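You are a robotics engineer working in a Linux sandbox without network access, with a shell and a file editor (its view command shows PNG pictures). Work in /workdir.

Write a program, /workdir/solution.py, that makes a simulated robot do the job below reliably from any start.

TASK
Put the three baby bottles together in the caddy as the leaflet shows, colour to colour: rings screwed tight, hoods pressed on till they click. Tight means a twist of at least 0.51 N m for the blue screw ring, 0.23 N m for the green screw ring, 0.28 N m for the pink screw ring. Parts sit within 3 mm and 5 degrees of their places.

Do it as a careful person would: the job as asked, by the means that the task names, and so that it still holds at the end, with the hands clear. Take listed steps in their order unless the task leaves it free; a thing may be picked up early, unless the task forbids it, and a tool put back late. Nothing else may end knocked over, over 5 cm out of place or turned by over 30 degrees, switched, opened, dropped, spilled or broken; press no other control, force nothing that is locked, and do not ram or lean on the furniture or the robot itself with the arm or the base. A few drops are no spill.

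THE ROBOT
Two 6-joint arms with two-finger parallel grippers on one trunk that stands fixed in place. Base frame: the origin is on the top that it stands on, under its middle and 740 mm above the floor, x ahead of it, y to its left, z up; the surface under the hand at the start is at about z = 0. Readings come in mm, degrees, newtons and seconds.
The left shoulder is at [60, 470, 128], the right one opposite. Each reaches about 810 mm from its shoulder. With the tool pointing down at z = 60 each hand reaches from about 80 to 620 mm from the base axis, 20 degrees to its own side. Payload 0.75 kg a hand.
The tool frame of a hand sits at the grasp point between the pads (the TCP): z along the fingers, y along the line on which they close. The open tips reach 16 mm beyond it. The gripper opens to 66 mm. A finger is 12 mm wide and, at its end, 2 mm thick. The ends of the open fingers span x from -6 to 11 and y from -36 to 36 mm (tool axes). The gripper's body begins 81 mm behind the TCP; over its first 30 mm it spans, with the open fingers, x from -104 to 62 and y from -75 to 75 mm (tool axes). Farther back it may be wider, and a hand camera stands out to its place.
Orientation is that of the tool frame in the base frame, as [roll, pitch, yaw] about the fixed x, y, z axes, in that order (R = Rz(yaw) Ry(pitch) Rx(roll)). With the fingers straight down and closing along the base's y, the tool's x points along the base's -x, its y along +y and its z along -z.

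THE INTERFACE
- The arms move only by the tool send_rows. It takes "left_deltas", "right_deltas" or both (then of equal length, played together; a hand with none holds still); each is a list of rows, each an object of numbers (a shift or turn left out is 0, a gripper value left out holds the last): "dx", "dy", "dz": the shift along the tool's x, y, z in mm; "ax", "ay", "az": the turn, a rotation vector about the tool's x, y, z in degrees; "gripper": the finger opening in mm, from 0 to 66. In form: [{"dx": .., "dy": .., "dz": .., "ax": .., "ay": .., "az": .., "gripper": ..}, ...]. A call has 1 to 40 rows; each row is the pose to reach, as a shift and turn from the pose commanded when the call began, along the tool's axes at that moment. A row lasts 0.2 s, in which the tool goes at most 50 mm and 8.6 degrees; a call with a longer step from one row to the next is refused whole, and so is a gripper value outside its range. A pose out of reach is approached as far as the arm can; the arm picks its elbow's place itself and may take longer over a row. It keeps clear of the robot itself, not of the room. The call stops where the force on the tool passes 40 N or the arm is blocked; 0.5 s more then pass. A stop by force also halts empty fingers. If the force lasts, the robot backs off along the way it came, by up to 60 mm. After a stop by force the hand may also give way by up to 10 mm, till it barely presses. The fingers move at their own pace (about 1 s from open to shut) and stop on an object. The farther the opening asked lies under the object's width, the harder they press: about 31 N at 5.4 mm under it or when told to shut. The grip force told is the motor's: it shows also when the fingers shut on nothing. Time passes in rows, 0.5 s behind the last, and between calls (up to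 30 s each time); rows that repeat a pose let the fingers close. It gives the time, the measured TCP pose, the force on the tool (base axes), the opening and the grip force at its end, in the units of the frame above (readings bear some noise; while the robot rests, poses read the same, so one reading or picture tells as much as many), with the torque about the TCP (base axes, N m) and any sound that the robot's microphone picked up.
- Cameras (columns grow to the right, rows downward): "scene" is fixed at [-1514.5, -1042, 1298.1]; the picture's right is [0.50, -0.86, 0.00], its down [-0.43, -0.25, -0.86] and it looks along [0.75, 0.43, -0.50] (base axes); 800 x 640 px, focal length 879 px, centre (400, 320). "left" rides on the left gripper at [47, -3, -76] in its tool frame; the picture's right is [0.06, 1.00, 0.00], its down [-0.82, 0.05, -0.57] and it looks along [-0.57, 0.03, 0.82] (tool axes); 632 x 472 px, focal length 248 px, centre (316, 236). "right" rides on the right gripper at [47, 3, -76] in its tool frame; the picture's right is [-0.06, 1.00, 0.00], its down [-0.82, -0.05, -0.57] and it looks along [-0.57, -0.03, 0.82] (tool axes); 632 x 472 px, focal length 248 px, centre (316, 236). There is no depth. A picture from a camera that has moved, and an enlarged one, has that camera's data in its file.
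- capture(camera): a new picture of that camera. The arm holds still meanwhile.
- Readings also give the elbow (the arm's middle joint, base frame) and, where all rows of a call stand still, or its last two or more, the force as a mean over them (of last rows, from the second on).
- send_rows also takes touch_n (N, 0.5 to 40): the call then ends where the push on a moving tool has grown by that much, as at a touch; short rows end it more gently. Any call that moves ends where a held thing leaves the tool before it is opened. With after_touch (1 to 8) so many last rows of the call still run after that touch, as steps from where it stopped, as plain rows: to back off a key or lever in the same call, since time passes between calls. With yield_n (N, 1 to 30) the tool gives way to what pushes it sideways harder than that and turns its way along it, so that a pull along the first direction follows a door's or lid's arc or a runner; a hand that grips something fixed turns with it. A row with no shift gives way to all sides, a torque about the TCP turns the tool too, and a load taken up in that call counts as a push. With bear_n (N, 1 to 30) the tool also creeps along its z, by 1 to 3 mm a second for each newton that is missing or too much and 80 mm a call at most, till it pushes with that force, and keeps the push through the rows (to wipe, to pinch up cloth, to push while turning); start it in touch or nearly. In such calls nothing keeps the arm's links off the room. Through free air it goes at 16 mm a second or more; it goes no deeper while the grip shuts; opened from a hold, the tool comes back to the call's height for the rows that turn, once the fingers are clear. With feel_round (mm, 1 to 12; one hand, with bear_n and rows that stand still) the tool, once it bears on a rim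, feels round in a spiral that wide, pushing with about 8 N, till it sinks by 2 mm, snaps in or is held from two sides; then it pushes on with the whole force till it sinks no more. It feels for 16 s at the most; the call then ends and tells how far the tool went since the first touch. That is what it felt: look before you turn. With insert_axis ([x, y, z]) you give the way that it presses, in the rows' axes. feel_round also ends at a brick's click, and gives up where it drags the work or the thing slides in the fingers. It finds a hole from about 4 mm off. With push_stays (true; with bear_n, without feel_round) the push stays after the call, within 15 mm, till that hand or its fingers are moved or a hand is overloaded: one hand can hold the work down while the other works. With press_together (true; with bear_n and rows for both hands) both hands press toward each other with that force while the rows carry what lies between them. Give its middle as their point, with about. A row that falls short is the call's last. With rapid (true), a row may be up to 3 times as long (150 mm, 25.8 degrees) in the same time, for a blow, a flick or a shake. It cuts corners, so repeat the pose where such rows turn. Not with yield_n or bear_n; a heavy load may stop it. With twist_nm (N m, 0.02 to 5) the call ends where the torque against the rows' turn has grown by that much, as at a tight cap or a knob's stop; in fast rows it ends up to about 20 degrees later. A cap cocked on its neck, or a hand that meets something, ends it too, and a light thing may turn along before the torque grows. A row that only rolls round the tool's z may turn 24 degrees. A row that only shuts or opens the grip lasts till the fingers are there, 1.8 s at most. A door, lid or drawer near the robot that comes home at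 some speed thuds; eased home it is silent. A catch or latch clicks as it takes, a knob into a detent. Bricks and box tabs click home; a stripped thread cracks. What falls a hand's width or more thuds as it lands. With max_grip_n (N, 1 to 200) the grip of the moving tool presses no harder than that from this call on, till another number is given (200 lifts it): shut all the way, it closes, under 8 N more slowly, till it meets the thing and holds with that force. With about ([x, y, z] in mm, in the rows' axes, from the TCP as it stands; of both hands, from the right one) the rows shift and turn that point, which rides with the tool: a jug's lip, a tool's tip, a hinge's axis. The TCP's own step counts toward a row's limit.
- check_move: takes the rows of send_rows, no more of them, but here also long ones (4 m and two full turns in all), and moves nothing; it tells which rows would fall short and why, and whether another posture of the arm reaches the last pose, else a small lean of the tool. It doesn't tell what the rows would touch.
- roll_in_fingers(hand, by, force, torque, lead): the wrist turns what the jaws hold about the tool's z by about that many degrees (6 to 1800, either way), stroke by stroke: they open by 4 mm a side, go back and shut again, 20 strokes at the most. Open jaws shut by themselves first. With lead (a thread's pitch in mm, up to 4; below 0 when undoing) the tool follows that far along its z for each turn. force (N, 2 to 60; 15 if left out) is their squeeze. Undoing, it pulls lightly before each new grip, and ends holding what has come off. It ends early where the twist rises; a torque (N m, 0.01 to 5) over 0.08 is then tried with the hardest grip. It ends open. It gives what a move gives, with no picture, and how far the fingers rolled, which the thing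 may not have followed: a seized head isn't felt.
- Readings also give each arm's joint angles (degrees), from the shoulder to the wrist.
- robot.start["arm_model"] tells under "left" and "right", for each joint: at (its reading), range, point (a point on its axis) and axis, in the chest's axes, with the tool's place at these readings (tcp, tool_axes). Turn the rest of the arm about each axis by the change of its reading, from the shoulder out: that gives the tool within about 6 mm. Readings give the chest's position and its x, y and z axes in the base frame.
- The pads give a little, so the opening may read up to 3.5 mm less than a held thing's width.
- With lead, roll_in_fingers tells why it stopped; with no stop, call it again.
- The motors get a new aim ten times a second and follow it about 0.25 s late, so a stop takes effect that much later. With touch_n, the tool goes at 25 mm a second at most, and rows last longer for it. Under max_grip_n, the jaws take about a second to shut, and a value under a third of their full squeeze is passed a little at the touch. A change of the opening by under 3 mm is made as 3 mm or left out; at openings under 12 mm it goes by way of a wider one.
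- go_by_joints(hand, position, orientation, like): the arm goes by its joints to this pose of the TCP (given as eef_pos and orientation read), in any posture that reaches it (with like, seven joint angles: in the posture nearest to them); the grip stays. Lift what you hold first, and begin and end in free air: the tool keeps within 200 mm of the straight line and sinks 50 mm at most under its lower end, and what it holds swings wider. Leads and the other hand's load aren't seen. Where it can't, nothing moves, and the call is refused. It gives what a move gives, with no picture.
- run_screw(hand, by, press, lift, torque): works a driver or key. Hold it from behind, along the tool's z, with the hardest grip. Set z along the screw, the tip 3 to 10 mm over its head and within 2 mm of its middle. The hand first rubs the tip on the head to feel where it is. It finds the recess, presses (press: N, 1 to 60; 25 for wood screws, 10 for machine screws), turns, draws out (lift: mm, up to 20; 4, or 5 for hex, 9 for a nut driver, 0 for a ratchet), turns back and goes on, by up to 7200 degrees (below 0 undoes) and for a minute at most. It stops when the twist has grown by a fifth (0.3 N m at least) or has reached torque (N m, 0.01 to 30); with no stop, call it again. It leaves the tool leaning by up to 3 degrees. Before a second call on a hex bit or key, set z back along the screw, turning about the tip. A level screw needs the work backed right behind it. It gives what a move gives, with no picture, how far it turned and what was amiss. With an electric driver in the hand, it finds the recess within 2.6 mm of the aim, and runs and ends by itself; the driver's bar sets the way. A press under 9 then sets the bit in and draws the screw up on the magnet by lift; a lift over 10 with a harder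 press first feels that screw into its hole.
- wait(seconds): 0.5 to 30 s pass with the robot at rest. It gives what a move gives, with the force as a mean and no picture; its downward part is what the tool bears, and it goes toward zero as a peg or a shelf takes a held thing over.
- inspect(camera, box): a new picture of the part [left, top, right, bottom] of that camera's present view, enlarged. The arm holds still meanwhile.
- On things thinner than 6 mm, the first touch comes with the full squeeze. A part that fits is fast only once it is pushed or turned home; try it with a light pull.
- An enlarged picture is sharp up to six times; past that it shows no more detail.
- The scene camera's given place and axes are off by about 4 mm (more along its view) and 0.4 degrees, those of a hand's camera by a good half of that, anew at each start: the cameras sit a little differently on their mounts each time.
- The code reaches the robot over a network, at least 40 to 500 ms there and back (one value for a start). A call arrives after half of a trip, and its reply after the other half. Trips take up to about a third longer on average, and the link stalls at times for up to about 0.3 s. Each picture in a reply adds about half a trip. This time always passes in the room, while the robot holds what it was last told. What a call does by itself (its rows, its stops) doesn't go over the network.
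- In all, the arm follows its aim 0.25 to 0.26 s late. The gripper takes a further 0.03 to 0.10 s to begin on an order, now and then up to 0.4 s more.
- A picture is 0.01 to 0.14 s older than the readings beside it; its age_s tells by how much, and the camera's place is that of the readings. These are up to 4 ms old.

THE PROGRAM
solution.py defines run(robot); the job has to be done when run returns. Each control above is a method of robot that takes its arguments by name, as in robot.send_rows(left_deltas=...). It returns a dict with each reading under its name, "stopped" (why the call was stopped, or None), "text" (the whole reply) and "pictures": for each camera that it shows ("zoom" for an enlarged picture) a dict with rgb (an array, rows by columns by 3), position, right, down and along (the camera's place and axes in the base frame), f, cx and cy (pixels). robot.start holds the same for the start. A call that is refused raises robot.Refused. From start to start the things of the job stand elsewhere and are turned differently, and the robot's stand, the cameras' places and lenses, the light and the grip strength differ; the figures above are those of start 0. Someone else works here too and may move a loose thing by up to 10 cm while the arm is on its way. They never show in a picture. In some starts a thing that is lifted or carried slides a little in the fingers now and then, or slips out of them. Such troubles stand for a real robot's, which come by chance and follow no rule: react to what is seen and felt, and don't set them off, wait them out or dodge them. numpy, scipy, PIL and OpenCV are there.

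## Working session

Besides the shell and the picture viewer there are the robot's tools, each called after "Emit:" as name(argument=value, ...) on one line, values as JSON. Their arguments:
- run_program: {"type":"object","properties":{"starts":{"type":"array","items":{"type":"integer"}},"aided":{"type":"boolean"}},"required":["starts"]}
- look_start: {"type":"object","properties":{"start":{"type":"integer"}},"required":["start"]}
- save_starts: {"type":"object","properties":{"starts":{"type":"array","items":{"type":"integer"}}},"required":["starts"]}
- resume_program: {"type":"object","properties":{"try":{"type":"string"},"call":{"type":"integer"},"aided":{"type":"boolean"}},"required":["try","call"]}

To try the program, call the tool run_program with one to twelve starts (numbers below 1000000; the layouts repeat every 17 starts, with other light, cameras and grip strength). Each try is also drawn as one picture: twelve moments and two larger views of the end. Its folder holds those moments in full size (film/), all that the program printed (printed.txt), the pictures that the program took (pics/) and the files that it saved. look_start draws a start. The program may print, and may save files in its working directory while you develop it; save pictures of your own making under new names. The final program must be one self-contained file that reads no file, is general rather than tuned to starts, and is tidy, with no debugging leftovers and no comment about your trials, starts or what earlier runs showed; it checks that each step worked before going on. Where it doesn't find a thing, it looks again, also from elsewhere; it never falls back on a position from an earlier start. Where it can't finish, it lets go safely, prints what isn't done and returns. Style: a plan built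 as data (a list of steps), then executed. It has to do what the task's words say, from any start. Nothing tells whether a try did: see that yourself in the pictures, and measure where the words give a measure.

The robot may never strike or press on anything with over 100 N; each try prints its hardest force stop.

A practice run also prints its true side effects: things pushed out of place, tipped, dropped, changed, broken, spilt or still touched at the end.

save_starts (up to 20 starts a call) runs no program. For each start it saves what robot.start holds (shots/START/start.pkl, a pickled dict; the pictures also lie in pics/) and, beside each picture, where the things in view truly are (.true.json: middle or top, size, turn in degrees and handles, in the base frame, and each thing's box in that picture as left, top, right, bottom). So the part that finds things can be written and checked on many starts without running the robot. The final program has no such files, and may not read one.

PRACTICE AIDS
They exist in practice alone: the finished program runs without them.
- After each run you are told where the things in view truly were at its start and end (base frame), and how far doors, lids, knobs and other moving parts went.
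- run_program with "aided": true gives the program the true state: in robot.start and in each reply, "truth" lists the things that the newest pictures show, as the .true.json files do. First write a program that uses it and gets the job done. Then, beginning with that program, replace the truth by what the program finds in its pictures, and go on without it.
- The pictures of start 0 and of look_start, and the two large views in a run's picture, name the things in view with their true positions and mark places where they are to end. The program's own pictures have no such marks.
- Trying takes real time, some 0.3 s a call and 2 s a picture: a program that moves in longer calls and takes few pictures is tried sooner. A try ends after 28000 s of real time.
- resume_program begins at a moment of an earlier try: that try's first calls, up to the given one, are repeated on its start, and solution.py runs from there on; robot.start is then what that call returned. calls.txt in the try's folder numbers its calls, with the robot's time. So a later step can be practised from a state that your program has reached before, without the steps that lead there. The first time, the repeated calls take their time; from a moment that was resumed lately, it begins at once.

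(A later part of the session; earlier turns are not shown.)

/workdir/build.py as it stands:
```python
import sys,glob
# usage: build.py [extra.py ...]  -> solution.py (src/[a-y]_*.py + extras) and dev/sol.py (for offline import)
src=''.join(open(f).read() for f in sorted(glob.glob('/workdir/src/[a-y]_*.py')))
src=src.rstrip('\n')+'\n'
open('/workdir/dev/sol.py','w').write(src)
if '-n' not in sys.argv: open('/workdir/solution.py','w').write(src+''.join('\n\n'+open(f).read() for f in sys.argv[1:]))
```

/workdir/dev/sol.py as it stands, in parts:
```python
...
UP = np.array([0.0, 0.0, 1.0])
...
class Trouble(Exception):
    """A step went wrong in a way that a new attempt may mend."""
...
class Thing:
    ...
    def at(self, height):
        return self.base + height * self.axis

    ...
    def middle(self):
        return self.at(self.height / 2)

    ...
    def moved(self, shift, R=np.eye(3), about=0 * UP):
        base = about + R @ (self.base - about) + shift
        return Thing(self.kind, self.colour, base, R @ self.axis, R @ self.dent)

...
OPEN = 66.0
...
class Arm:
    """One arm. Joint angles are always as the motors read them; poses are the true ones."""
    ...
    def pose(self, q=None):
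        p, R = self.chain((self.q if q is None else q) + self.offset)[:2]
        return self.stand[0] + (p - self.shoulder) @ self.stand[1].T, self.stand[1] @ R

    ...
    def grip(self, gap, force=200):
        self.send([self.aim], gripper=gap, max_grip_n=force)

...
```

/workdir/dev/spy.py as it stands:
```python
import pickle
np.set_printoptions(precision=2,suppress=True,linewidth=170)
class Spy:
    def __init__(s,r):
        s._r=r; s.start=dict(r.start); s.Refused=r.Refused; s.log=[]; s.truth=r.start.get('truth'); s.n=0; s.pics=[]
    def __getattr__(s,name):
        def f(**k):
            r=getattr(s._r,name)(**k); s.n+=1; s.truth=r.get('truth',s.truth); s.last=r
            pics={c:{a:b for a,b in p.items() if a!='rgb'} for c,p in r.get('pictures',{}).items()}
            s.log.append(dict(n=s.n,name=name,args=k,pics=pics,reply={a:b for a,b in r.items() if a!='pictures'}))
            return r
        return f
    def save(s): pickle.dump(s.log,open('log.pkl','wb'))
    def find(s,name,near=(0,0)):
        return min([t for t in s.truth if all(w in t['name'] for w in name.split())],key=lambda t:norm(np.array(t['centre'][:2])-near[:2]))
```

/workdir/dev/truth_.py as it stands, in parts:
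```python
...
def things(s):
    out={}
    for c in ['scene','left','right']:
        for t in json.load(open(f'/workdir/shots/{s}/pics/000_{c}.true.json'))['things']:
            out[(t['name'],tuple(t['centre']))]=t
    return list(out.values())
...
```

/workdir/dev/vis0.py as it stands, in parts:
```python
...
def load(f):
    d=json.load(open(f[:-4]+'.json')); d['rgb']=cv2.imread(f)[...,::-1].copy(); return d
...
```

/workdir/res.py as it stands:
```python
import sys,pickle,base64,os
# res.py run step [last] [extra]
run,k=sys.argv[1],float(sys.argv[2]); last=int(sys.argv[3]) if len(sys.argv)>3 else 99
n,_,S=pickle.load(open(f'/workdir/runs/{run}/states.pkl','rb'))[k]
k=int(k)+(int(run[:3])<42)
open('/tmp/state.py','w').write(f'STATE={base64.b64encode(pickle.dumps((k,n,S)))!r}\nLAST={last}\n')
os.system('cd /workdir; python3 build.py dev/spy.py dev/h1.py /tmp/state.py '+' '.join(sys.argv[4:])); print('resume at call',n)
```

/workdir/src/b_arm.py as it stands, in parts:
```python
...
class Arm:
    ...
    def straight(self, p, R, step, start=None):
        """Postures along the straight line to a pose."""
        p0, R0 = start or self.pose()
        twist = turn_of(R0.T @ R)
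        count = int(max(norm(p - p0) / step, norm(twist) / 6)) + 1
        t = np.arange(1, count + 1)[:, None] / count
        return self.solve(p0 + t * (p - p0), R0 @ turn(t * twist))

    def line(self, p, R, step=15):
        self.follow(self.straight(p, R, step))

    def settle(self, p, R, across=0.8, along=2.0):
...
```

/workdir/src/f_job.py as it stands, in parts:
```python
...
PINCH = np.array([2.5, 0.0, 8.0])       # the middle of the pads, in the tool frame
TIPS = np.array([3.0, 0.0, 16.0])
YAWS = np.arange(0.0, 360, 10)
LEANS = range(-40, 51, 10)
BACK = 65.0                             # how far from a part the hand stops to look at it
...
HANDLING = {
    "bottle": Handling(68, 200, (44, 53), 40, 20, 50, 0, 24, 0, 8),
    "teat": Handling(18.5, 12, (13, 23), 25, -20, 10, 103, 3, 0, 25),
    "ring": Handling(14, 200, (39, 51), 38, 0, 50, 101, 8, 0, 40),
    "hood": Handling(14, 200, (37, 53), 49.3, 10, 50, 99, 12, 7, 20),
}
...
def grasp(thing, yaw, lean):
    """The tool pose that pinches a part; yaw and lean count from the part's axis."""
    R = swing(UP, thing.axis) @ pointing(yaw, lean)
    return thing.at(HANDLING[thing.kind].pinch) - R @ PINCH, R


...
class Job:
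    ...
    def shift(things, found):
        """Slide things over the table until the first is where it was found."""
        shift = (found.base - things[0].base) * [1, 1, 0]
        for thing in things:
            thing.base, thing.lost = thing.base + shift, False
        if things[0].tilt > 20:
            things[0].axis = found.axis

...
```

```bash
cd /workdir; ls runs | tail -3; grep -v "see_load" runs/054_start146/printed.txt | cut -c1-170 | head -32
```

```text
052_start136
053_start147
054_start146
== 17 put ['hood', 'pink'] n=544 real 0
  [547] fit hood look sup 0.03 seen 1.00 d [-1.4 -0.3  1.2] -> [  56.5 -132.    26.3] tilt 0.0 | [-26.0, -179.0, 26.0] yaw -111.0 tilt 0
  [547] notice pink hood False [  58.  -131.7   25.1] axis [0. 0. 1.] | [-26.0, -179.0, 26.0] yaw -111.0 tilt 0
  [547] fit hood locate sup 0.03 seen 1.00 d [-3.3 -0.   0. ] -> [  54.6 -131.7   25.1] tilt 0.0 | [-26.0, -179.0, 26.0] yaw -111.0 tilt 0
TROUBLE 547 the pink hood is not where it was
  [553] notice pink hood True [ -22.7 -179.2   25.6] axis [-1.   -0.02  0.  ] | [-26.0, -179.0, 26.0] yaw -111.0 tilt 0
  [553] search pink hood [ -22.7 -179.2   25.6] axis [-1.   -0.02  0.  ] tilt 90 | [-26.0, -179.0, 26.0] yaw -111.0 tilt 0
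  [553] relay pink hood tilt 90 to [ 150. -240.   26.] tilt 90 by right 140
  [556] fit hood look sup 0.26 seen 1.00 d [-3.   0.4 -2.6] -> [ -25.7 -178.8   23. ] tilt 90.0 | [-26.0, -179.0, 26.0] yaw -111.0 tilt 0
  [556] notice pink hood True [ -26.6 -179.3   25.1] axis [0. 0. 1.] | [-26.0, -179.0, 26.0] yaw -111.0 tilt 0
  [556] fit hood locate sup 0.77 seen 1.00 d [-1.2  0.1  0.3] -> [ -27.8 -179.2   25.4] tilt 0.0 | [-26.0, -179.0, 26.0] yaw -111.0 tilt 0
TROUBLE 556 the pink hood has moved
  [559] relay pink hood tilt 0 to [ 150. -240.   25.] tilt 0 by right 55
  [562] fit hood locate sup 0.85 seen 1.00 d [0.7 0.5 0.5] -> [ -27.1 -178.8   25.6] tilt 0.1 | [-26.0, -179.0, 26.0] yaw -111.0 tilt 0
  [565] fit hood locate sup 0.84 seen 1.00 d [-1.8  0.9 -0.5] -> [ -29.  -177.9   24.6] tilt 0.0 | [-26.0, -179.0, 26.0] yaw -111.0 tilt 0
  [570] picked pink hood right lean 55 gap 43.0 | [-25.0, -178.0, 61.0] yaw -111.0 tilt 0
  [573] load [ 148.8 -240.    47.3] tilt 0.6 gap 43.0
  [575] down 3 at [ 149.6 -239.8   10.9] F [ 3.3 -0.3  3.5] | [152.0, -241.0, 37.0] yaw -121.0 tilt 0
  [576] down 3 at [ 149.2 -240.5    0.7] F [0.1 0.3 4.5] | [151.0, -242.0, 27.0] yaw -120.0 tilt 0
  [577] down 1 at [ 149.7 -240.2   -0.8] F [ 0.  -2.4 16.8] | [151.0, -241.0, 26.0] yaw -121.0 tilt 0
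  [579] placed pink hood at [ 150.  -240.    25.1] | [151.0, -241.0, 26.0] yaw -121.0 tilt 0
  [582] notice pink hood True [ 150.6 -241.1   25.1] axis [0. 0. 1.] | [151.0, -241.0, 26.0] yaw -121.0 tilt 0
  [582] search pink hood [ 150.6 -241.1   25.1] axis [0. 0. 1.] tilt 0 | [151.0, -241.0, 26.0] yaw -121.0 tilt 0
  [585] fit hood locate sup 1.00 seen 1.00 d [ 0.1 -0.3 -0.2] -> [ 150.7 -241.4   24.9] tilt 0.1 | [151.0, -241.0, 26.0] yaw -121.0 tilt 0
  [588] fit hood locate sup 0.95 seen 1.00 d [-0.1 -0.1 -0.5] -> [ 150.6 -241.6   24.6] tilt 0.2 | [151.0, -241.0, 26.0] yaw -121.0 tilt 0
  [593] picked pink hood right lean 0 gap 43.5 | [152.0, -242.0, 63.0] yaw -121.0 tilt 0
  [596] load [196.  -37.3 200.3] tilt 1.6 gap 43.5
  [596] fit ring locate sup 0.78 seen 0.92 d [-0.6 -0.   0.1] -> [185.3 -98.3 113.1] tilt 0.2 | [186.0, -99.0, 113.0] yaw -41.0 tilt 0
  [600] down 3 at [186.3 -97.1 118.3] F [ 3.2  7.2 10.2] | [187.0, -96.0, 146.0] yaw -131.0 tilt 1
  [601] down 2 at [186.5 -97.  117.3] F [ 2.2  7.9 17. ] | [186.0, -96.0, 146.0] yaw -131.0 tilt 1
  [603] placed pink hood at [185.7 -98.3 134.1] | [186.0, -99.0, 136.0] yaw -131.0 tilt 0
  [606] fit hood locate sup 0.78 seen 1.00 d [0.4 0.4 0.4] -> [186.  -97.9 134.5] tilt 0.0 | [186.0, -99.0, 136.0] yaw -131.0 tilt 0
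```

```bash
cd /workdir; grep -l "left the tool" runs/*/printed.txt; grep -n -B3 -A6 "left the tool" runs/*/printed.txt | cut -c1-220 | head -60
```

```text
runs/034_start14/printed.txt
runs/034_start14/printed.txt-15---- 17 3 10
runs/034_start14/printed.txt-16-  [200] fit teat locate sup 1.00 seen 1.00 d [ 0.7 -2.   0. ] -> [200.6   5.3  19.5] tilt 0.1 | [199.0, 6.0, 20.0] yaw 66.0 tilt 0
runs/034_start14/printed.txt-17-  [203] fit teat locate sup 0.97 seen 1.00 d [0.1 0.  0.1] -> [200.6   5.3  19.6] tilt 0.1 | [199.0, 6.0, 20.0] yaw 66.0 tilt 0
runs/034_start14/printed.txt:18:  [207] HEARD None STOP stopped in row 3 (right hand): the held thing left the tool; the commanded pose is now the measured one
runs/034_start14/printed.txt-19-Traceback (most recent call last):
runs/034_start14/printed.txt-20-  File "<frozen runpy>", line 203, in _run_module_as_main
runs/034_start14/printed.txt-21-  File "<frozen runpy>", line 88, in _run_code
runs/034_start14/printed.txt-23-    got = runpy.run_path("solution.py")["run"](Robot())
runs/034_start14/printed.txt-24-  File "solution.py", line 1506, in run
--
runs/034_start14/printed.txt-42-    ~~~~~~~~~^^^^^^^^^^^^^^^^^^^^^^^^^^^^^
runs/034_start14/printed.txt-43-  File "solution.py", line 354, in send
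runs/034_start14/printed.txt-44-    raise Trouble(f"the {self.name} hand was stopped: {stop}")
runs/034_start14/printed.txt:45:<run_path>.Trouble: the right hand was stopped: stopped in row 3 (right hand): the held thing left the tool; the commanded pose is now the measured one
```

```bash
cd /workdir; cat > dev/x3.py <<'E'
# experiment: let each kind of part fall once on its way, to exercise the recovery
DROP={'bottle':0.3,'teat':0.5,'ring':0.5,'hood':0.4}
_follow=Arm.follow
def follow(s,path,**k):
    if s.load and sys._getframe(1).f_code.co_name=='travel' and s.load.kind in DROP:
        n=max(1,int(len(path)*DROP.pop(s.load.kind))); _follow(s,path[:n]); s.grip(OPEN); print('  DROPPED',s.load,s.in_hand.moved(*s.pose()).middle.round())
        s.aim,s.in_step=s.q,False
        raise Trouble('the load left the tool')
    return _follow(s,path,**k)
Arm.follow=follow
TRIES=7
WHO=()
E
python3 build.py dev/spy.py dev/h1.py dev/x3.py; for n in 150 151 152 153 154; do echo $n $((n%17)); done
```

```text
150 14
151 15
152 16
153 0
154 1
```

Emit:
run_program(starts=[150,151,152,162], aided=true)

```text
start 150: the program ran to its end; ended at 501 s after 320 calls; force stops 0; side effects: none; picture: runs/055_start150/film.png
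truly, at the start (base frame, mm): bottle caddy middle [332.0, -25.0, 17.0], turned -94.0 degrees; blue baby bottle middle [330.0, -273.0, 53.0], turned 10.0 degrees; bottle teat middle [256.0, 233.0, 20.0], turned -163.0 degrees; green baby bottle middle [176.0, -80.0, 53.0], turned -137.0 degrees; bottle teat middle [197.0, 5.0, 20.0], turned 69.0 degrees; pink baby bottle middle [435.0, -298.0, 53.0], turned -64.0 degrees; bottle teat middle [230.0, 109.0, 20.0], turned -54.0 degrees; blue screw ring middle [397.0, 216.0, 8.0], turned 137.0 degrees; blue bottle hood middle [229.0, -277.0, 26.0], turned -165.0 degrees; green screw ring middle [432.0, 102.0, 8.0], turned 38.0 degrees; green bottle hood middle [364.0, -540.0, 26.0], turned -125.0 degrees; pink screw ring middle [418.0, 372.0, 8.0], turned -166.0 degrees; pink bottle hood middle [346.0, -369.0, 26.0], turned 48.0 degrees; baby bottle leaflet middle [602.0, 36.0, 133.0], turned -94.0 degrees
truly, at the end (base frame, mm): bottle caddy middle [332.0, -25.0, 17.0], turned -94.0 degrees; blue baby bottle middle [339.0, 59.0, 63.0], turned 7.0 degrees; bottle teat middle [327.0, -108.0, 133.0], turned -44.0 degrees; green baby bottle middle [332.0, -25.0, 63.0], turned -158.0 degrees; bottle teat middle [331.0, -25.0, 133.0], turned 59.0 degrees; pink baby bottle middle [326.0, -108.0, 63.0], turned -35.0 degrees; bottle teat middle [338.0, 58.0, 133.0], turned -62.0 degrees; blue screw ring middle [412.0, 124.0, 18.0], turned 123.0 degrees; blue bottle hood middle [229.0, -277.0, 26.0], turned -165.0 degrees; green screw ring middle [432.0, 100.0, 8.0], turned 37.0 degrees; green bottle hood middle [364.0, -540.0, 26.0], turned -125.0 degrees; pink screw ring middle [418.0, 372.0, 8.0], turned -166.0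 degrees; pink bottle hood middle [346.0, -369.0, 26.0], turned 48.0 degrees; baby bottle leaflet middle [609.0, 38.0, 133.0], turned -96.0 degrees
.................................................................................................................................................................................................................................................................................................................................................................................................................................................................................................................................................................................................................................................................................................................................................................................................................................................................................................................................................................................................................................................................................................................................................................................................................................................................................................................................................................................................................................................................................................................................................................................................................................................................................................................................................................................................................................................................................................................................................................................................................................................................................................................................................................................................
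RESULT 7 calls 320 real 801 ['1@70 load left the tool', '4@172 load left the tool', '7@283 load left the tool', '7@294 blue ring is not where it was', '7@307 blue ring is not where it was', '7@313 and can take the blue ring to its place', '7@316 and can take the blue ring to its place', '7@318 and can take the blue ring to its place', '7@320 and can take the blue ring to its place']

start 151: the program ran to its end; ended at 1103 s after 754 calls; force stops 0; side effects: none; picture: runs/055_start151/film.png
truly, at the start (base frame, mm): bottle caddy middle [362.0, -118.0, 17.0], turned 144.0 degrees; blue baby bottle middle [172.0, -347.0, 53.0], turned -166.0 degrees; bottle teat middle [400.0, 104.0, 20.0], turned -28.0 degrees; green baby bottle middle [410.0, -313.0, 53.0], turned 99.0 degrees; bottle teat middle [345.0, 241.0, 20.0], turned 35.0 degrees; pink baby bottle middle [364.0, -496.0, 53.0], turned -84.0 degrees; bottle teat middle [549.0, 214.0, 20.0], turned 95.0 degrees; blue screw ring middle [248.0, 97.0, 8.0], turned -74.0 degrees; blue bottle hood middle [565.0, -385.0, 26.0], turned 159.0 degrees; green screw ring middle [185.0, -60.0, 8.0], turned -131.0 degrees; green bottle hood middle [269.0, -444.0, 26.0], turned -22.0 degrees; pink screw ring middle [73.0, -68.0, 8.0], turned 96.0 degrees; pink bottle hood middle [161.0, -211.0, 26.0], turned -10.0 degrees; baby bottle leaflet middle [634.0, -71.0, 133.0], turned -84.0 degrees
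truly, at the end (base frame, mm): bottle caddy middle [362.0, -118.0, 17.0], turned 145.0 degrees; blue baby bottle middle [432.0, -167.0, 63.0], turned 12.0 degrees; bottle teat middle [431.0, -167.0, 132.0], turned -122.0 degrees; green baby bottle middle [363.0, -118.0, 63.0], turned 7.0 degrees; bottle teat middle [362.0, -118.0, 132.0], turned 10.0 degrees; pink baby bottle middle [293.0, -70.0, 63.0], turned -132.0 degrees; bottle teat middle [293.0, -71.0, 132.0], turned -31.0 degrees; blue screw ring middle [432.0, -167.0, 113.0], turned -88.0 degrees; blue bottle hood middle [432.0, -167.0, 135.0], turned -129.0 degrees; green screw ring middle [363.0, -118.0, 113.0], turned -117.0 degrees; green bottle hood middle [363.0, -118.0, 135.0], turned 0.0 degrees; pink screw ring middle [293.0, -70.0, 113.0], turned 128.0 degrees; pink bottle hood middle [293.0, -70.0, 135.0], turned 10.0 degrees
.............................................................................................................................................................................................................................................................................................................................................................................................................................................................................................................................................................................................................................................................................................................................................................................................................................................................................................................................................................................................................................................................................................................................................................................................................................................................................................................................................................................................................................................................................................................................................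.......................................................................................................................................................................................................................................................................................................................................................................................................................................................................................................................................................................................................................................................................................................................................................................................................................................................................
RESULT DONE calls 754 real 2024 ['1@71 load left the tool', '4@197 load left the tool', '7@299 load left the tool', '11@460 pink ring has moved', '13@554 load left the tool']

start 152: the program ran to its end; ended at 591 s after 350 calls; force stops 3, the hardest at 44 N; side effects: none; picture: runs/055_start152/film.png
truly, at the start (base frame, mm): bottle caddy middle [307.0, -118.0, 17.0], turned 101.0 degrees; blue baby bottle middle [38.0, -271.0, 53.0], turned -119.0 degrees; bottle teat middle [456.0, 154.0, 20.0], turned -48.0 degrees; green baby bottle middle [324.0, -304.0, 53.0], turned -70.0 degrees; bottle teat middle [190.0, -206.0, 20.0], turned -80.0 degrees; pink baby bottle middle [374.0, -493.0, 53.0], turned 35.0 degrees; bottle teat middle [312.0, 223.0, 20.0], turned 7.0 degrees; blue screw ring middle [440.0, -24.0, 8.0], turned -57.0 degrees; blue bottle hood middle [202.0, -622.0, 26.0], turned 66.0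 degrees; green screw ring middle [373.0, 134.0, 8.0], turned -141.0 degrees; green bottle hood middle [310.0, -398.0, 26.0], turned -154.0 degrees; pink screw ring middle [67.0, -89.0, 8.0], turned -22.0 degrees; pink bottle hood middle [420.0, -409.0, 26.0], turned 15.0 degrees; baby bottle leaflet middle [608.0, -204.0, 133.0], turned -92.0 degrees
truly, at the end (base frame, mm): 
.........................................................................................................................................................................................................................................................................................................................................................................................................................................................................................................................................................................................................................................................................................................................................................................................................................................................................................................................................................................................................................................................................................................................................................................................................................................................................................................................................................................................................................................................................................................................................................................................................................................................................................................................................................................................................................................................................................................................................................................................................................................................................................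.............................................................................
RESULT 7 calls 350 real 918 ['1@71 load left the tool', '4@170 load left the tool', '7@275 load left the tool', '7@288 right hand was stopped: stopped in row 16 (right hand): ', '7@295 blue ring has moved', '7@305 right hand was stopped: stopped in row 16 (right hand): ', '7@312 blue ring has moved', '7@327 right hand was stopped: stopped in row 2 (right hand): t', '7@350 left hand was stopped: out of reach']

start 162: the program ran to its end; ended at 487 s after 362 calls; force stops 3, the hardest at 55 N; side effects: none; picture: runs/055_start162/film.png
truly, at the start (base frame, mm): bottle caddy middle [327.0, -43.0, 17.0], turned -93.0 degrees; blue baby bottle middle [427.0, -244.0, 53.0], turned 98.0 degrees; bottle teat middle [340.0, 215.0, 20.0], turned -154.0 degrees; green baby bottle middle [130.0, -202.0, 53.0], turned -36.0 degrees; bottle teat middle [216.0, 15.0, 20.0], turned 57.0 degrees; pink baby bottle middle [245.0, -244.0, 53.0], turned 32.0 degrees; bottle teat middle [407.0, 417.0, 20.0], turned -174.0 degrees; blue screw ring middle [361.0, 301.0, 8.0], turned 77.0 degrees; blue bottle hood middle [175.0, -81.0, 26.0], turned -27.0 degrees; green screw ring middle [104.0, 271.0, 8.0], turned 130.0 degrees; green bottle hood middle [213.0, -458.0, 26.0], turned -8.0 degrees; pink screw ring middle [295.0, 142.0, 8.0], turned 19.0 degrees; pink bottle hood middle [515.0, -369.0, 26.0], turned -154.0 degrees; baby bottle leaflet middle [580.0, -39.0, 133.0], turned -89.0 degrees
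truly, at the end (base frame, mm): bottle caddy middle [327.0, -43.0, 17.0], turned -93.0 degrees; blue baby bottle middle [333.0, 42.0, 63.0], turned 0.0 degrees; bottle teat middle [327.0, -44.0, 133.0], turned 134.0 degrees; green baby bottle middle [327.0, -43.0, 63.0], turned -58.0 degrees; bottle teat middle [331.0, 41.0, 133.0], turned 62.0 degrees; pink baby bottle middle [322.0, -126.0, 63.0], turned 31.0 degrees; bottle teat middle [322.0, -127.0, 133.0], turned -56.0 degrees; blue screw ring middle [406.0, 104.0, 8.0], turned 140.0 degrees; blue bottle hood middle [175.0, -81.0, 26.0], turned -27.0 degrees; green screw ring middle [104.0, 271.0, 8.0], turned 130.0 degrees; green bottle hood middle [213.0, -458.0, 26.0], turned -8.0 degrees; pink screw ring middle [295.0, 142.0, 8.0], turned 19.0 degrees; pink bottle hood middle [515.0, -369.0, 26.0], turned -154.0 degrees; baby bottle leaflet middle [580.0, -39.0, 133.0], turned -89.0 degrees
.......................................................................................................................................................................................................................................................................................................................................................................................................................................................................................................................................................................................................................................................................................................................................................................................................................................................................................................................................................................................................................................................................................................................................................................................................................................................................................................................................................................................................................................................................................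.....................................................................................................................................................................................................................................................................................................................................................................................................................................................................................................................................................................................................................................................................................
RESULT 7 calls 362 real 818 ['1@70 load left the tool', '4@199 load left the tool', '7@301 load left the tool', '7@313 left hand was stopped: stopped in row 17 (left hand): th', '7@320 blue ring has moved', '7@329 blue ring is not where it was', '7@339 left hand was stopped: stopped in row 15 (left hand): th', '7@349 blue ring has moved', '7@362 left hand was stopped: stopped in row 2 (left hand): the']
```

```bash
cd /workdir; for s in 152 162 150; do echo "#### $s"; awk '/== 7 put/,0' runs/055_start$s/printed.txt | grep -v "see_load\|^\.\.\.\.\|^  File\|^    " | cut -c1-210 | head -42; done
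```

```text
#### 152
== 7 put ['ring', 'blue'] n=259 real 723
  [264] fit ring locate sup 0.95 seen 1.00 d [-0.6 -0.   0.1] -> [434.7 -26.7   8.1] tilt 0.0 | [440.0, -24.0, 8.0] yaw -57.0 tilt 0
  [267] fit ring locate sup 0.96 seen 1.00 d [0.1 0.1 0.2] -> [434.7 -26.6   8.2] tilt 0.0 | [440.0, -24.0, 8.0] yaw -57.0 tilt 0
  [272] picked blue ring right lean -10 gap 44.2 | [437.0, -23.0, 42.0] yaw -54.0 tilt 2
  [275] HEARD thud STOP None
  DROPPED blue ring [ 407. -143.  155.]
TROUBLE 275 the load left the tool
  [283] notice blue ring True [ 410.9 -143.2    8. ] axis [-0.  0. -1.] | [417.0, -141.0, 8.0] yaw -97.0 tilt 180
  [283] search blue ring [ 410.9 -143.2    8. ] axis [-0.  0. -1.] tilt 180 | [417.0, -141.0, 8.0] yaw -97.0 tilt 180
  [283] relay blue ring tilt 180 to [ 450. -150.   23.] tilt 100 by right -130
  [287] fit ring locate sup 0.63 seen 1.00 d [1.2 1.9 0.3] -> [ 412.1 -141.4    8.3] tilt 180.0 | [417.0, -141.0, 8.0] yaw -97.0 tilt 180
  [288] HEARD None STOP stopped in row 16 (right hand): the force on the tool passed its limit at 43 N (the readings are from after the stop); the commanded pose is now the measured one
TROUBLE 288 the right hand was stopped: stopped in row 16 (right hand): the force on the tool passed its limit at 43 N (the readings are from after the stop); the commanded pose is now the measured one
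  [291] relay blue ring tilt 180 to [ 450. -150.   23.] tilt 100 by right -130
  [295] fit ring look sup 0.20 seen 1.00 d [9.6 4.5 0.4] -> [ 421.7 -136.9    8.4] tilt 180.0 | ?
  [295] notice blue ring True [ 426.6 -125.8    8. ] axis [-0.  0. -1.] | ?
  [295] fit ring locate sup 0.67 seen 1.00 d [ 0.  -0.   0.1] -> [ 426.7 -125.9    8.1] tilt 180.0 | ?
TROUBLE 295 the blue ring has moved
  [298] relay blue ring tilt 180 to [ 450. -150.   23.] tilt 100 by right -130
  [301] fit ring locate sup 0.68 seen 1.00 d [ 0.4 -0.   0.2] -> [ 427.  -125.9    8.2] tilt 180.0 | ?
  [304] fit ring locate sup 0.59 seen 1.00 d [ 0.  -0.1  0.2] -> [ 427.1 -126.     8.2] tilt 179.9 | ?
  [305] HEARD None STOP stopped in row 16 (right hand): the force on the tool passed its limit at 44 N (the readings are from after the stop); the commanded pose is now the measured one
TROUBLE 305 the right hand was stopped: stopped in row 16 (right hand): the force on the tool passed its limit at 44 N (the readings are from after the stop); the commanded pose is now the measured one
  [308] HEARD thud STOP None
  [308] relay blue ring tilt 180 to [ 450. -150.   23.] tilt 100 by right -130
  [312] fit ring locate sup 0.71 seen 1.00 d [-12.1  11.6   0.3] -> [ 415.  -114.5    8.3] tilt 179.9 | ?
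TROUBLE 312 the blue ring has moved
  [315] relay blue ring tilt 180 to [ 450. -120.   23.] tilt 100 by right -130
  [318] fit ring locate sup 0.64 seen 1.00 d [-0.7  0.4  0.2] -> [ 414.4 -114.1    8.2] tilt 179.9 | ?
  [321] fit ring locate sup 0.65 seen 1.00 d [ 0.8 -0.2  0.4] -> [ 415.2 -114.3    8.4] tilt 179.9 | ?
  [327] HEARD None STOP stopped in row 2 (right hand): the force on the tool passed its limit at 43 N (the readings are from after the stop); the commanded pose is now the measured one
TROUBLE 327 the right hand was stopped: stopped in row 2 (right hand): the force on the tool passed its limit at 43 N (the readings are from after the stop); the commanded pose is now the measured one
  [330] relay blue ring tilt 180 to [ 450. -120.   23.] tilt 100 by left 140
  [337] fit ring locate sup 0.77 seen 1.00 d [-1.8 -0.8  0.5] -> [ 413.3 -115.2    8.5] tilt 179.9 | ?
  [340] fit ring locate sup 0.91 seen 1.00 d [-0.4  0.1  0.8] -> [ 412.9 -115.1    8.8] tilt 179.9 | ?
TROUBLE 350 the left hand was stopped: out of reach
TROUBLE the left hand was stopped: out of reach
Traceback (most recent call last):
<run_path>.Trouble: the left hand was stopped: out of reach
RESULT 7 calls 350 real 918 ['1@71 load left the tool', '4@170 load left the tool', '7@275 load left the tool', '7@288 right hand was stopped: stopped in row 16 (right hand): ', '7@295 blue ring has moved', '7@
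#### 162
== 7 put ['ring', 'blue'] n=287 real 693
  [290] fit ring locate sup 0.97 seen 1.00 d [0.2 0.2 0.4] -> [355.3 301.2   8.4] tilt 0.0 | [361.0, 301.0, 8.0] yaw 77.0 tilt 0
  [293] fit ring locate sup 0.89 seen 1.00 d [-0.  -0.   0.3] -> [355.2 301.2   8.3] tilt 0.0 | [361.0, 301.0, 8.0] yaw 77.0 tilt 0
  [298] picked blue ring left lean 0 gap 44.5 | [361.0, 303.0, 44.0] yaw 64.0 tilt 3
  [301] HEARD thud STOP None
  DROPPED blue ring [379. 125. 157.]
TROUBLE 301 the load left the tool
  [309] notice blue ring True [378.8 128.3   8. ] axis [-0. -0. -1.] | [385.0, 127.0, 8.0] yaw 91.0 tilt 180
  [309] search blue ring [378.8 128.3   8. ] axis [-0. -0. -1.] tilt 180 | [385.0, 127.0, 8.0] yaw 91.0 tilt 180
  [309] relay blue ring tilt 180 to [420. 150.  23.] tilt 100 by left -130
  [312] fit ring locate sup 0.64 seen 1.00 d [-0.3 -4.7  0.6] -> [378.5 123.6   8.6] tilt 180.0 | [385.0, 127.0, 8.0] yaw 91.0 tilt 180
  [313] HEARD None STOP stopped in row 17 (left hand): the force on the tool passed its limit at 55 N (the readings are from after the stop); the commanded pose is now the measured one
TROUBLE 313 the left hand was stopped: stopped in row 17 (left hand): the force on the tool passed its limit at 55 N (the readings are from after the stop); the commanded pose is now the measured one
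  [316] relay blue ring tilt 180 to [420. 150.  23.] tilt 100 by left -130
  [320] fit ring look sup 0.44 seen 1.00 d [13.9 -6.8  5.6] -> [392.4 116.8  13.6] tilt 179.9 | [398.0, 104.0, 8.0] yaw 101.0 tilt 180
  [320] fit ring locate sup 0.65 seen 1.00 d [ 13.6 -23.5   0.8] -> [392.2 100.1   8.8] tilt 179.8 | [398.0, 104.0, 8.0] yaw 101.0 tilt 180
TROUBLE 320 the blue ring has moved
  [323] relay blue ring tilt 180 to [420. 180.  23.] tilt 100 by left -130
  [326] fit ring locate sup 0.74 seen 1.00 d [0.7 0.3 0.6] -> [392.9 100.4   8.6] tilt 179.8 | [398.0, 104.0, 8.0] yaw 101.0 tilt 180
  [329] fit ring locate sup 0.45 seen 1.00 d [ 0.7 -5.8  0.2] -> [393.6  94.6   8.2] tilt 179.7 | [398.0, 104.0, 8.0] yaw 101.0 tilt 180
TROUBLE 329 the blue ring is not where it was
  [335] notice blue ring True [392.4 105.1   8. ] axis [ 0. -0. -1.] | [398.0, 104.0, 8.0] yaw 101.0 tilt 180
  [335] search blue ring [392.4 105.1   8. ] axis [ 0. -0. -1.] tilt 180 | [398.0, 104.0, 8.0] yaw 101.0 tilt 180
  [335] relay blue ring tilt 180 to [420. 180.  23.] tilt 100 by left -130
  [338] fit ring locate sup 0.65 seen 1.00 d [-0.9 -5.5  0.6] -> [391.5  99.6   8.6] tilt 179.9 | [398.0, 104.0, 8.0] yaw 101.0 tilt 180
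  [339] HEARD None STOP stopped in row 15 (left hand): the force on the tool passed its limit at 48 N (the readings are from after the stop); the commanded pose is now the measured one
TROUBLE 339 the left hand was stopped: stopped in row 15 (left hand): the force on the tool passed its limit at 48 N (the readings are from after the stop); the commanded pose is now the measured one
  [342] relay blue ring tilt 180 to [420. 180.  23.] tilt 100 by left -130
  [346] fit ring locate sup 0.73 seen 1.00 d [10.2  1.7  0.6] -> [401.7 101.3   8.6] tilt 179.9 | [406.0, 104.0, 8.0] yaw 140.0 tilt 180
  [349] fit ring locate sup 0.49 seen 1.00 d [ 1.4 -5.4  0.4] -> [403.   95.9   8.4] tilt 179.7 | [406.0, 104.0, 8.0] yaw 140.0 tilt 180
TROUBLE 349 the blue ring has moved
  [352] relay blue ring tilt 180 to [420. 180.  23.] tilt 100 by left -130
  [355] fit ring locate sup 0.74 seen 1.00 d [-2.2  4.6  0.6] -> [400.9 100.5   8.6] tilt 179.7 | [406.0, 104.0, 8.0] yaw 140.0 tilt 180
  [358] fit ring locate sup 0.51 seen 1.00 d [-0.  -0.8  0.9] -> [400.9  99.8   8.9] tilt 179.7 | [406.0, 104.0, 8.0] yaw 140.0 tilt 180
  [362] HEARD None STOP stopped in row 2 (left hand): the force on the tool passed its limit at 40 N (the readings are from after the stop); the commanded pose is now the measured one
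TROUBLE 362 the left hand was stopped: stopped in row 2 (left hand): the force on the tool passed its limit at 40 N (the readings are from after the stop); the commanded pose is now the measured one
TROUBLE the left hand was stopped: stopped in row 2 (left hand): the force on the tool passed its limit at 40 N (the readings are from after the stop); the commanded pose is now the measured one
Traceback (most recent call last):
<run_path>.Trouble: the left hand was stopped: stopped in row 2 (left hand): the force on the tool passed its limit at 40 N (the readings are from after the stop); the commanded pose is now the measured one
RESULT 7 calls 362 real 818 ['1@70 load left the tool', '4@199 load left the tool', '7@301 load left the tool', '7@313 left hand was stopped: stopped in row 17 (left hand): th', '7@320 blue ring has moved', '7@
#### 150
== 7 put ['ring', 'blue'] n=269 real 709
  [272] fit ring locate sup 0.97 seen 1.00 d [-1.6  1.2  0.1] -> [400.2 213.9   8.1] tilt 0.0 | [397.0, 216.0, 8.0] yaw 137.0 tilt 0
  [275] fit ring locate sup 0.92 seen 1.00 d [-0.1  0.2  0.3] -> [400.1 214.1   8.3] tilt 0.0 | [397.0, 216.0, 8.0] yaw 137.0 tilt 0
  [280] picked blue ring left lean 0 gap 42.9 | [397.0, 217.0, 41.0] yaw 137.0 tilt 1
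  DROPPED blue ring [409. 128. 113.]
TROUBLE 283 the load left the tool
  [291] notice blue ring True [419.8 118.9   8. ] axis [0. 0. 1.] | [412.0, 125.0, 18.0] yaw 124.0 tilt 25
  [291] search blue ring [419.8 118.9   8. ] axis [0. 0. 1.] tilt 0 | [412.0, 125.0, 18.0] yaw 124.0 tilt 25
  [294] fit ring look sup 0.42 seen 0.93 d [-6.2  4.9  3.6] -> [413.6 123.8  11.6] tilt 0.0 | [412.0, 125.0, 18.0] yaw 124.0 tilt 25
  [294] fit ring locate sup 0.40 seen 0.92 d [-6.4  4.4  0.2] -> [413.3 123.3   8.2] tilt 0.0 | [412.0, 125.0, 18.0] yaw 124.0 tilt 25
TROUBLE 294 the blue ring is not where it was
  [300] notice blue ring True [417.7 118.2   8. ] axis [ 0. -0. -1.] | [412.0, 125.0, 18.0] yaw 124.0 tilt 25
  [300] search blue ring [417.7 118.2   8. ] axis [ 0. -0. -1.] tilt 180 | [412.0, 125.0, 18.0] yaw 124.0 tilt 25
  [300] relay blue ring tilt 180 to [360. 210.  23.] tilt 100 by left -130
  [304] fit ring locate sup 0.45 seen 1.00 d [-0.3 -1.5 -0.2] -> [417.4 116.7   7.8] tilt 180.0 | [412.0, 125.0, 18.0] yaw 124.0 tilt 25
  [307] fit ring locate sup 0.29 seen 0.79 d [1.6 2.5 0. ] -> [419.  119.2   8. ] tilt 180.0 | [412.0, 124.0, 18.0] yaw 123.0 tilt 25
TROUBLE 307 the blue ring is not where it was
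  [313] notice blue ring True [419.2 122.7  23.2] axis [-0.88 -0.44 -0.17] | [412.0, 124.0, 18.0] yaw 123.0 tilt 25
  [313] search blue ring [419.2 122.7  23.2] axis [-0.88 -0.44 -0.17] tilt 100 | [412.0, 124.0, 18.0] yaw 123.0 tilt 25
TROUBLE 313 no hand can take the blue ring to its place
TROUBLE 316 no hand can take the blue ring to its place
TROUBLE 318 no hand can take the blue ring to its place
TROUBLE 320 no hand can take the blue ring to its place
TROUBLE no hand can take the blue ring to its place
Traceback (most recent call last):
<run_path>.Trouble: no hand can take the blue ring to its place
RESULT 7 calls 320 real 801 ['1@70 load left the tool', '4@172 load left the tool', '7@283 load left the tool', '7@294 blue ring is not where it was', '7@307 blue ring is not where it was', '7@313 and can take 
```

```bash
cd /workdir; python3 - <<'E'
import pickle,numpy as np
np.set_printoptions(precision=0,suppress=True,linewidth=170)
for run,h,ns in (('055_start162','left',(311,313)),('055_start152','right',(286,288,303,305))):
    L={l['n']:l for l in pickle.load(open(f'runs/{run}/log.pkl','rb'))}
    for n in ns:
        l=L[n]; r=l['args'].get(h+'_deltas')
        if r: print(run,n,len(r),np.array([r[-1][k] for k in('dx','dy','dz','ax','ay','az')]),np.array(l['reply'][h+'_joint angles']),np.array(l['reply'][h+'_orientation']))
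E
```

```text
055_start162 311 16 [-48.  24. 160.  12. -56.  28.] [  21.   26.    0.  103.   56.   63. -121.] [179.  48.  70.]
055_start162 313 20 [ 40. -18.  26. -56.  15. -49.] [ 44.  12.   0. 126.  67.  12. -70.] [-172.   37.  131.]
055_start152 286 9 [ 55. -60.  29.   1. -11. -47.] [  18.   30.    0.   96.   55.   67. -118.] [178.  49. -74.]
055_start152 288 20 [31.  7. 19. 57.  5. 48.] [ 36.  14.   0. 125.  72.  12. -76.] [ 172.   38. -138.]
055_start152 303 3 [ 1. -1. 23.  1. -0.  0.] [  22.   36.    0.   91.   58.   64. -116.] [178.  50. -75.]
055_start152 305 20 [-4. 22. 34. 51. -1. 47.] [ 42.  17.   0. 120.  65.  10. -64.] [ 170.   39. -138.]
```

```bash
cd /workdir; python3 - <<'E'
import sys; sys.path.insert(0,'dev'); from ed import *
sub('f_job.py',"        if things[0].tilt > 20:\n            things[0].axis","        if 20 < things[0].tilt < 160:\n            things[0].axis")
sub('b_arm.py','''        self.follow(self.straight(p, R, step))
''','''        path = self.straight(p, R, step)
        if abs(np.diff([self.q, *path], axis=0)).max() > 25:
            raise Trouble(f"the {self.name} wrist would swing round")
        self.follow(path)
''')
E
cat > /tmp/x.py <<'E'
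PAD=0
TRIES=4
WHO=('set_down',)
E
python3 res.py 055_start162 7.1 8 /tmp/x.py
```

```text
resume at call 305
```

Emit:
resume_program(try="055_start162", call=305, aided=true)

```text
start 162: the program ran to its end; ended at 470 s after 55 calls; force stops 4, the hardest at 44 N; side effects: none; picture: runs/056_start162/film.png
truly, at the start (base frame, mm): bottle caddy middle [327.0, -43.0, 17.0], turned -93.0 degrees; blue baby bottle middle [427.0, -244.0, 53.0], turned 98.0 degrees; bottle teat middle [340.0, 215.0, 20.0], turned -154.0 degrees; green baby bottle middle [130.0, -202.0, 53.0], turned -36.0 degrees; bottle teat middle [216.0, 15.0, 20.0], turned 57.0 degrees; pink baby bottle middle [245.0, -244.0, 53.0], turned 32.0 degrees; bottle teat middle [407.0, 417.0, 20.0], turned -174.0 degrees; blue screw ring middle [361.0, 301.0, 8.0], turned 77.0 degrees; blue bottle hood middle [175.0, -81.0, 26.0], turned -27.0 degrees; green screw ring middle [104.0, 271.0, 8.0], turned 130.0 degrees; green bottle hood middle [213.0, -458.0, 26.0], turned -8.0 degrees; pink screw ring middle [295.0, 142.0, 8.0], turned 19.0 degrees; pink bottle hood middle [515.0, -369.0, 26.0], turned -154.0 degrees; baby bottle leaflet middle [580.0, -39.0, 133.0], turned -89.0 degrees
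truly, at the end (base frame, mm): bottle caddy middle [327.0, -43.0, 17.0], turned -93.0 degrees; blue baby bottle middle [333.0, 42.0, 63.0], turned 0.0 degrees; bottle teat middle [327.0, -44.0, 133.0], turned 134.0 degrees; green baby bottle middle [327.0, -43.0, 63.0], turned -58.0 degrees; bottle teat middle [331.0, 41.0, 133.0], turned 62.0 degrees; pink baby bottle middle [322.0, -126.0, 63.0], turned 31.0 degrees; bottle teat middle [322.0, -127.0, 133.0], turned -56.0 degrees; blue screw ring middle [385.0, 127.0, 8.0], turned 91.0 degrees; blue bottle hood middle [175.0, -81.0, 26.0], turned -27.0 degrees; green screw ring middle [104.0, 271.0, 8.0], turned 130.0 degrees; green bottle hood middle [213.0, -458.0, 26.0], turned -8.0 degrees; pink screw ring middle [295.0, 142.0, 8.0], turned 19.0 degrees; pink bottle hood middle [515.0, -369.0, 26.0], turned -154.0 degrees; baby bottle leaflet middle [580.0, -39.0, 133.0], turned -89.0 degrees
 to [420. 150.  23.] tilt 100 by left -130
  [354] fit ring locate sup 0.73 seen 1.00 d [ 1.5 -1.1  0.7] -> [379.5 122.9   8.7] tilt 180.0 | [385.0, 127.0, 8.0] yaw 91.0 tilt 180
  [357] fit ring locate sup 0.57 seen 1.00 d [0.  0.5 1. ] -> [379.5 123.4   9. ] tilt 179.9 | [385.0, 127.0, 8.0] yaw 91.0 tilt 180
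  [360] HEARD None STOP stopped in row 2 (left hand): the force on the tool passed its limit at 40 N (the readings are from after the stop); the commanded pose is now the measured one
TROUBLE 360 the left hand was stopped: stopped in row 2 (left hand): the force on the tool passed its limit at 40 N (the readings are from after the stop); the commanded pose is now the measured one
TROUBLE the left hand was stopped: stopped in row 2 (left hand): the force on the tool passed its limit at 40 N (the readings are from after the stop); the commanded pose is now the measured one
Traceback (most recent call last):
  File "solution.py", line 1774, in run
    try: getattr(job,action)(*args); break
         ~~~~~~~~~~~~~~~~~~~^^^^^^^
  File "solution.py", line 1507, in put
    self.fetch(kind, stack)
    ~~~~~~~~~~^^^^^^^^^^^^^
  File "solution.py", line 1524, in fetch
    self.pick(arm, thing, lean)
    ~~~~~~~~~^^^^^^^^^^^^^^^^^^
  File "solution.py", line 1714, in w
    r=f(s,*a,**k); x=show(s,r,*a,**k)
  File "solution.py", line 1418, in pick
    arm.settle(p, R, 1.2, 1.5)
    ~~~~~~~~~~^^^^^^^^^^^^^^^^
  File "solution.py", line 397, in settle
    self.line(p, R)
    ~~~~~~~~~^^^^^^
  File "solution.py", line 389, in line
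    self.follow(path)
    ~~~~~~~~~~~^^^^^^
  File "solution.py", line 373, in follow
    self.bear(path, **options)
    ~~~~~~~~~^^^^^^^^^^^^^^^^^
  File "solution.py", line 1714, in w
    r=f(s,*a,**k); x=show(s,r,*a,**k)
  File "solution.py", line 368, in bear
    self.send(aims + aims[-1:], **options)
    ~~~~~~~~~^^^^^^^^^^^^^^^^^^^^^^^^^^^^^
  File "solution.py", line 358, in send
    raise Trouble(f"the {self.name} hand was stopped: {stop}")
<run_path>.Trouble: the left hand was stopped: stopped in row 2 (left hand): the force on the tool passed its limit at 40 N (the readings are from after the stop); the commanded pose is now the measured one

RESULT 7 calls 360 real 84 ['7@319 left hand was stopped: stopped in row 2 (left hand): the', '7@333 left hand was stopped: stopped in row 2 (left hand): the', '7@347 left hand was stopped: stopped in row 3 (left hand): the', '7@360 left hand was stopped: stopped in row 2 (left hand): the']
```

```bash
cd /workdir; grep -v "see_load\|^\.\.\.\.\|^  File\|^    " runs/056_start162/printed.txt | cut -c1-200 | head -70
```

```text
== 7 put ['ring', 'blue'] n=305 real 0
  [309] notice blue ring True [379.2 128.6   8. ] axis [ 0. -0. -1.] | [385.0, 127.0, 8.0] yaw 91.0 tilt 180
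  [309] search blue ring [379.2 128.6   8. ] axis [ 0. -0. -1.] tilt 180 | [385.0, 127.0, 8.0] yaw 91.0 tilt 180
  [309] relay blue ring tilt 180 to [420. 150.  23.] tilt 100 by left -130
  [312] fit ring locate sup 0.65 seen 1.00 d [-1.5 -4.7  0.5] -> [377.7 123.8   8.5] tilt 180.0 | [385.0, 127.0, 8.0] yaw 91.0 tilt 180
  [315] fit ring locate sup 0.55 seen 1.00 d [0.1 0.  1. ] -> [377.8 123.8   9. ] tilt 179.9 | [385.0, 127.0, 8.0] yaw 91.0 tilt 180
  [319] HEARD None STOP stopped in row 2 (left hand): the force on the tool passed its limit at 40 N (the readings are from after the stop); the commanded pose is now the measured one
TROUBLE 319 the left hand was stopped: stopped in row 2 (left hand): the force on the tool passed its limit at 40 N (the readings are from after the stop); the commanded pose is now the measured one
  [322] relay blue ring tilt 180 to [420. 150.  23.] tilt 100 by left -130
  [326] fit ring locate sup 0.66 seen 1.00 d [ 0.3 -1.5  0.8] -> [378.2 122.3   8.8] tilt 179.9 | [385.0, 127.0, 8.0] yaw 91.0 tilt 180
  [329] fit ring locate sup 0.51 seen 1.00 d [0.3 2.  0.8] -> [378.4 124.3   8.8] tilt 179.9 | [385.0, 127.0, 8.0] yaw 91.0 tilt 180
  [333] HEARD None STOP stopped in row 2 (left hand): the force on the tool passed its limit at 43 N (the readings are from after the stop); the commanded pose is now the measured one
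TROUBLE 333 the left hand was stopped: stopped in row 2 (left hand): the force on the tool passed its limit at 43 N (the readings are from after the stop); the commanded pose is now the measured one
  [336] relay blue ring tilt 180 to [420. 150.  23.] tilt 100 by left -130
  [340] fit ring locate sup 0.60 seen 1.00 d [-0.7 -1.   0.7] -> [377.7 123.3   8.7] tilt 180.0 | [385.0, 127.0, 8.0] yaw 91.0 tilt 180
  [343] fit ring locate sup 0.56 seen 1.00 d [0.4 0.7 0.9] -> [378.  124.    8.9] tilt 179.9 | [385.0, 127.0, 8.0] yaw 91.0 tilt 180
  [347] HEARD None STOP stopped in row 3 (left hand): the force on the tool passed its limit at 44 N (the readings are from after the stop); the commanded pose is now the measured one
TROUBLE 347 the left hand was stopped: stopped in row 3 (left hand): the force on the tool passed its limit at 44 N (the readings are from after the stop); the commanded pose is now the measured one
  [350] relay blue ring tilt 180 to [420. 150.  23.] tilt 100 by left -130
  [354] fit ring locate sup 0.73 seen 1.00 d [ 1.5 -1.1  0.7] -> [379.5 122.9   8.7] tilt 180.0 | [385.0, 127.0, 8.0] yaw 91.0 tilt 180
  [357] fit ring locate sup 0.57 seen 1.00 d [0.  0.5 1. ] -> [379.5 123.4   9. ] tilt 179.9 | [385.0, 127.0, 8.0] yaw 91.0 tilt 180
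  [360] HEARD None STOP stopped in row 2 (left hand): the force on the tool passed its limit at 40 N (the readings are from after the stop); the commanded pose is now the measured one
TROUBLE 360 the left hand was stopped: stopped in row 2 (left hand): the force on the tool passed its limit at 40 N (the readings are from after the stop); the commanded pose is now the measured one
TROUBLE the left hand was stopped: stopped in row 2 (left hand): the force on the tool passed its limit at 40 N (the readings are from after the stop); the commanded pose is now the measured one
Traceback (most recent call last):
<run_path>.Trouble: the left hand was stopped: stopped in row 2 (left hand): the force on the tool passed its limit at 40 N (the readings are from after the stop); the commanded pose is now the measur

RESULT 7 calls 360 real 84 ['7@319 left hand was stopped: stopped in row 2 (left hand): the', '7@333 left hand was stopped: stopped in row 2 (left hand): the', '7@347 left hand was stopped: stopped in
```

```bash
cd /workdir; python3 - <<'E'
import sys; sys.path.insert(0,'dev'); from ed import *
sub('f_job.py',"    return thing.at(HANDLING[thing.kind].pinch) - R @ PINCH, R\n","""    point = thing.at(HANDLING[thing.kind].pinch)
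    return point + max(LOWEST_PINCH - point[2], 0) * UP - R @ PINCH, R
""")
sub('f_job.py',"TIPS = np.array([3.0, 0.0, 16.0])\n","TIPS = np.array([3.0, 0.0, 16.0])\nLOWEST_PINCH = 13.0                     # any lower, and the tips would meet the table\n")
E
python3 res.py 055_start162 7.1 8 /tmp/x.py
```

```text
resume at call 305
```

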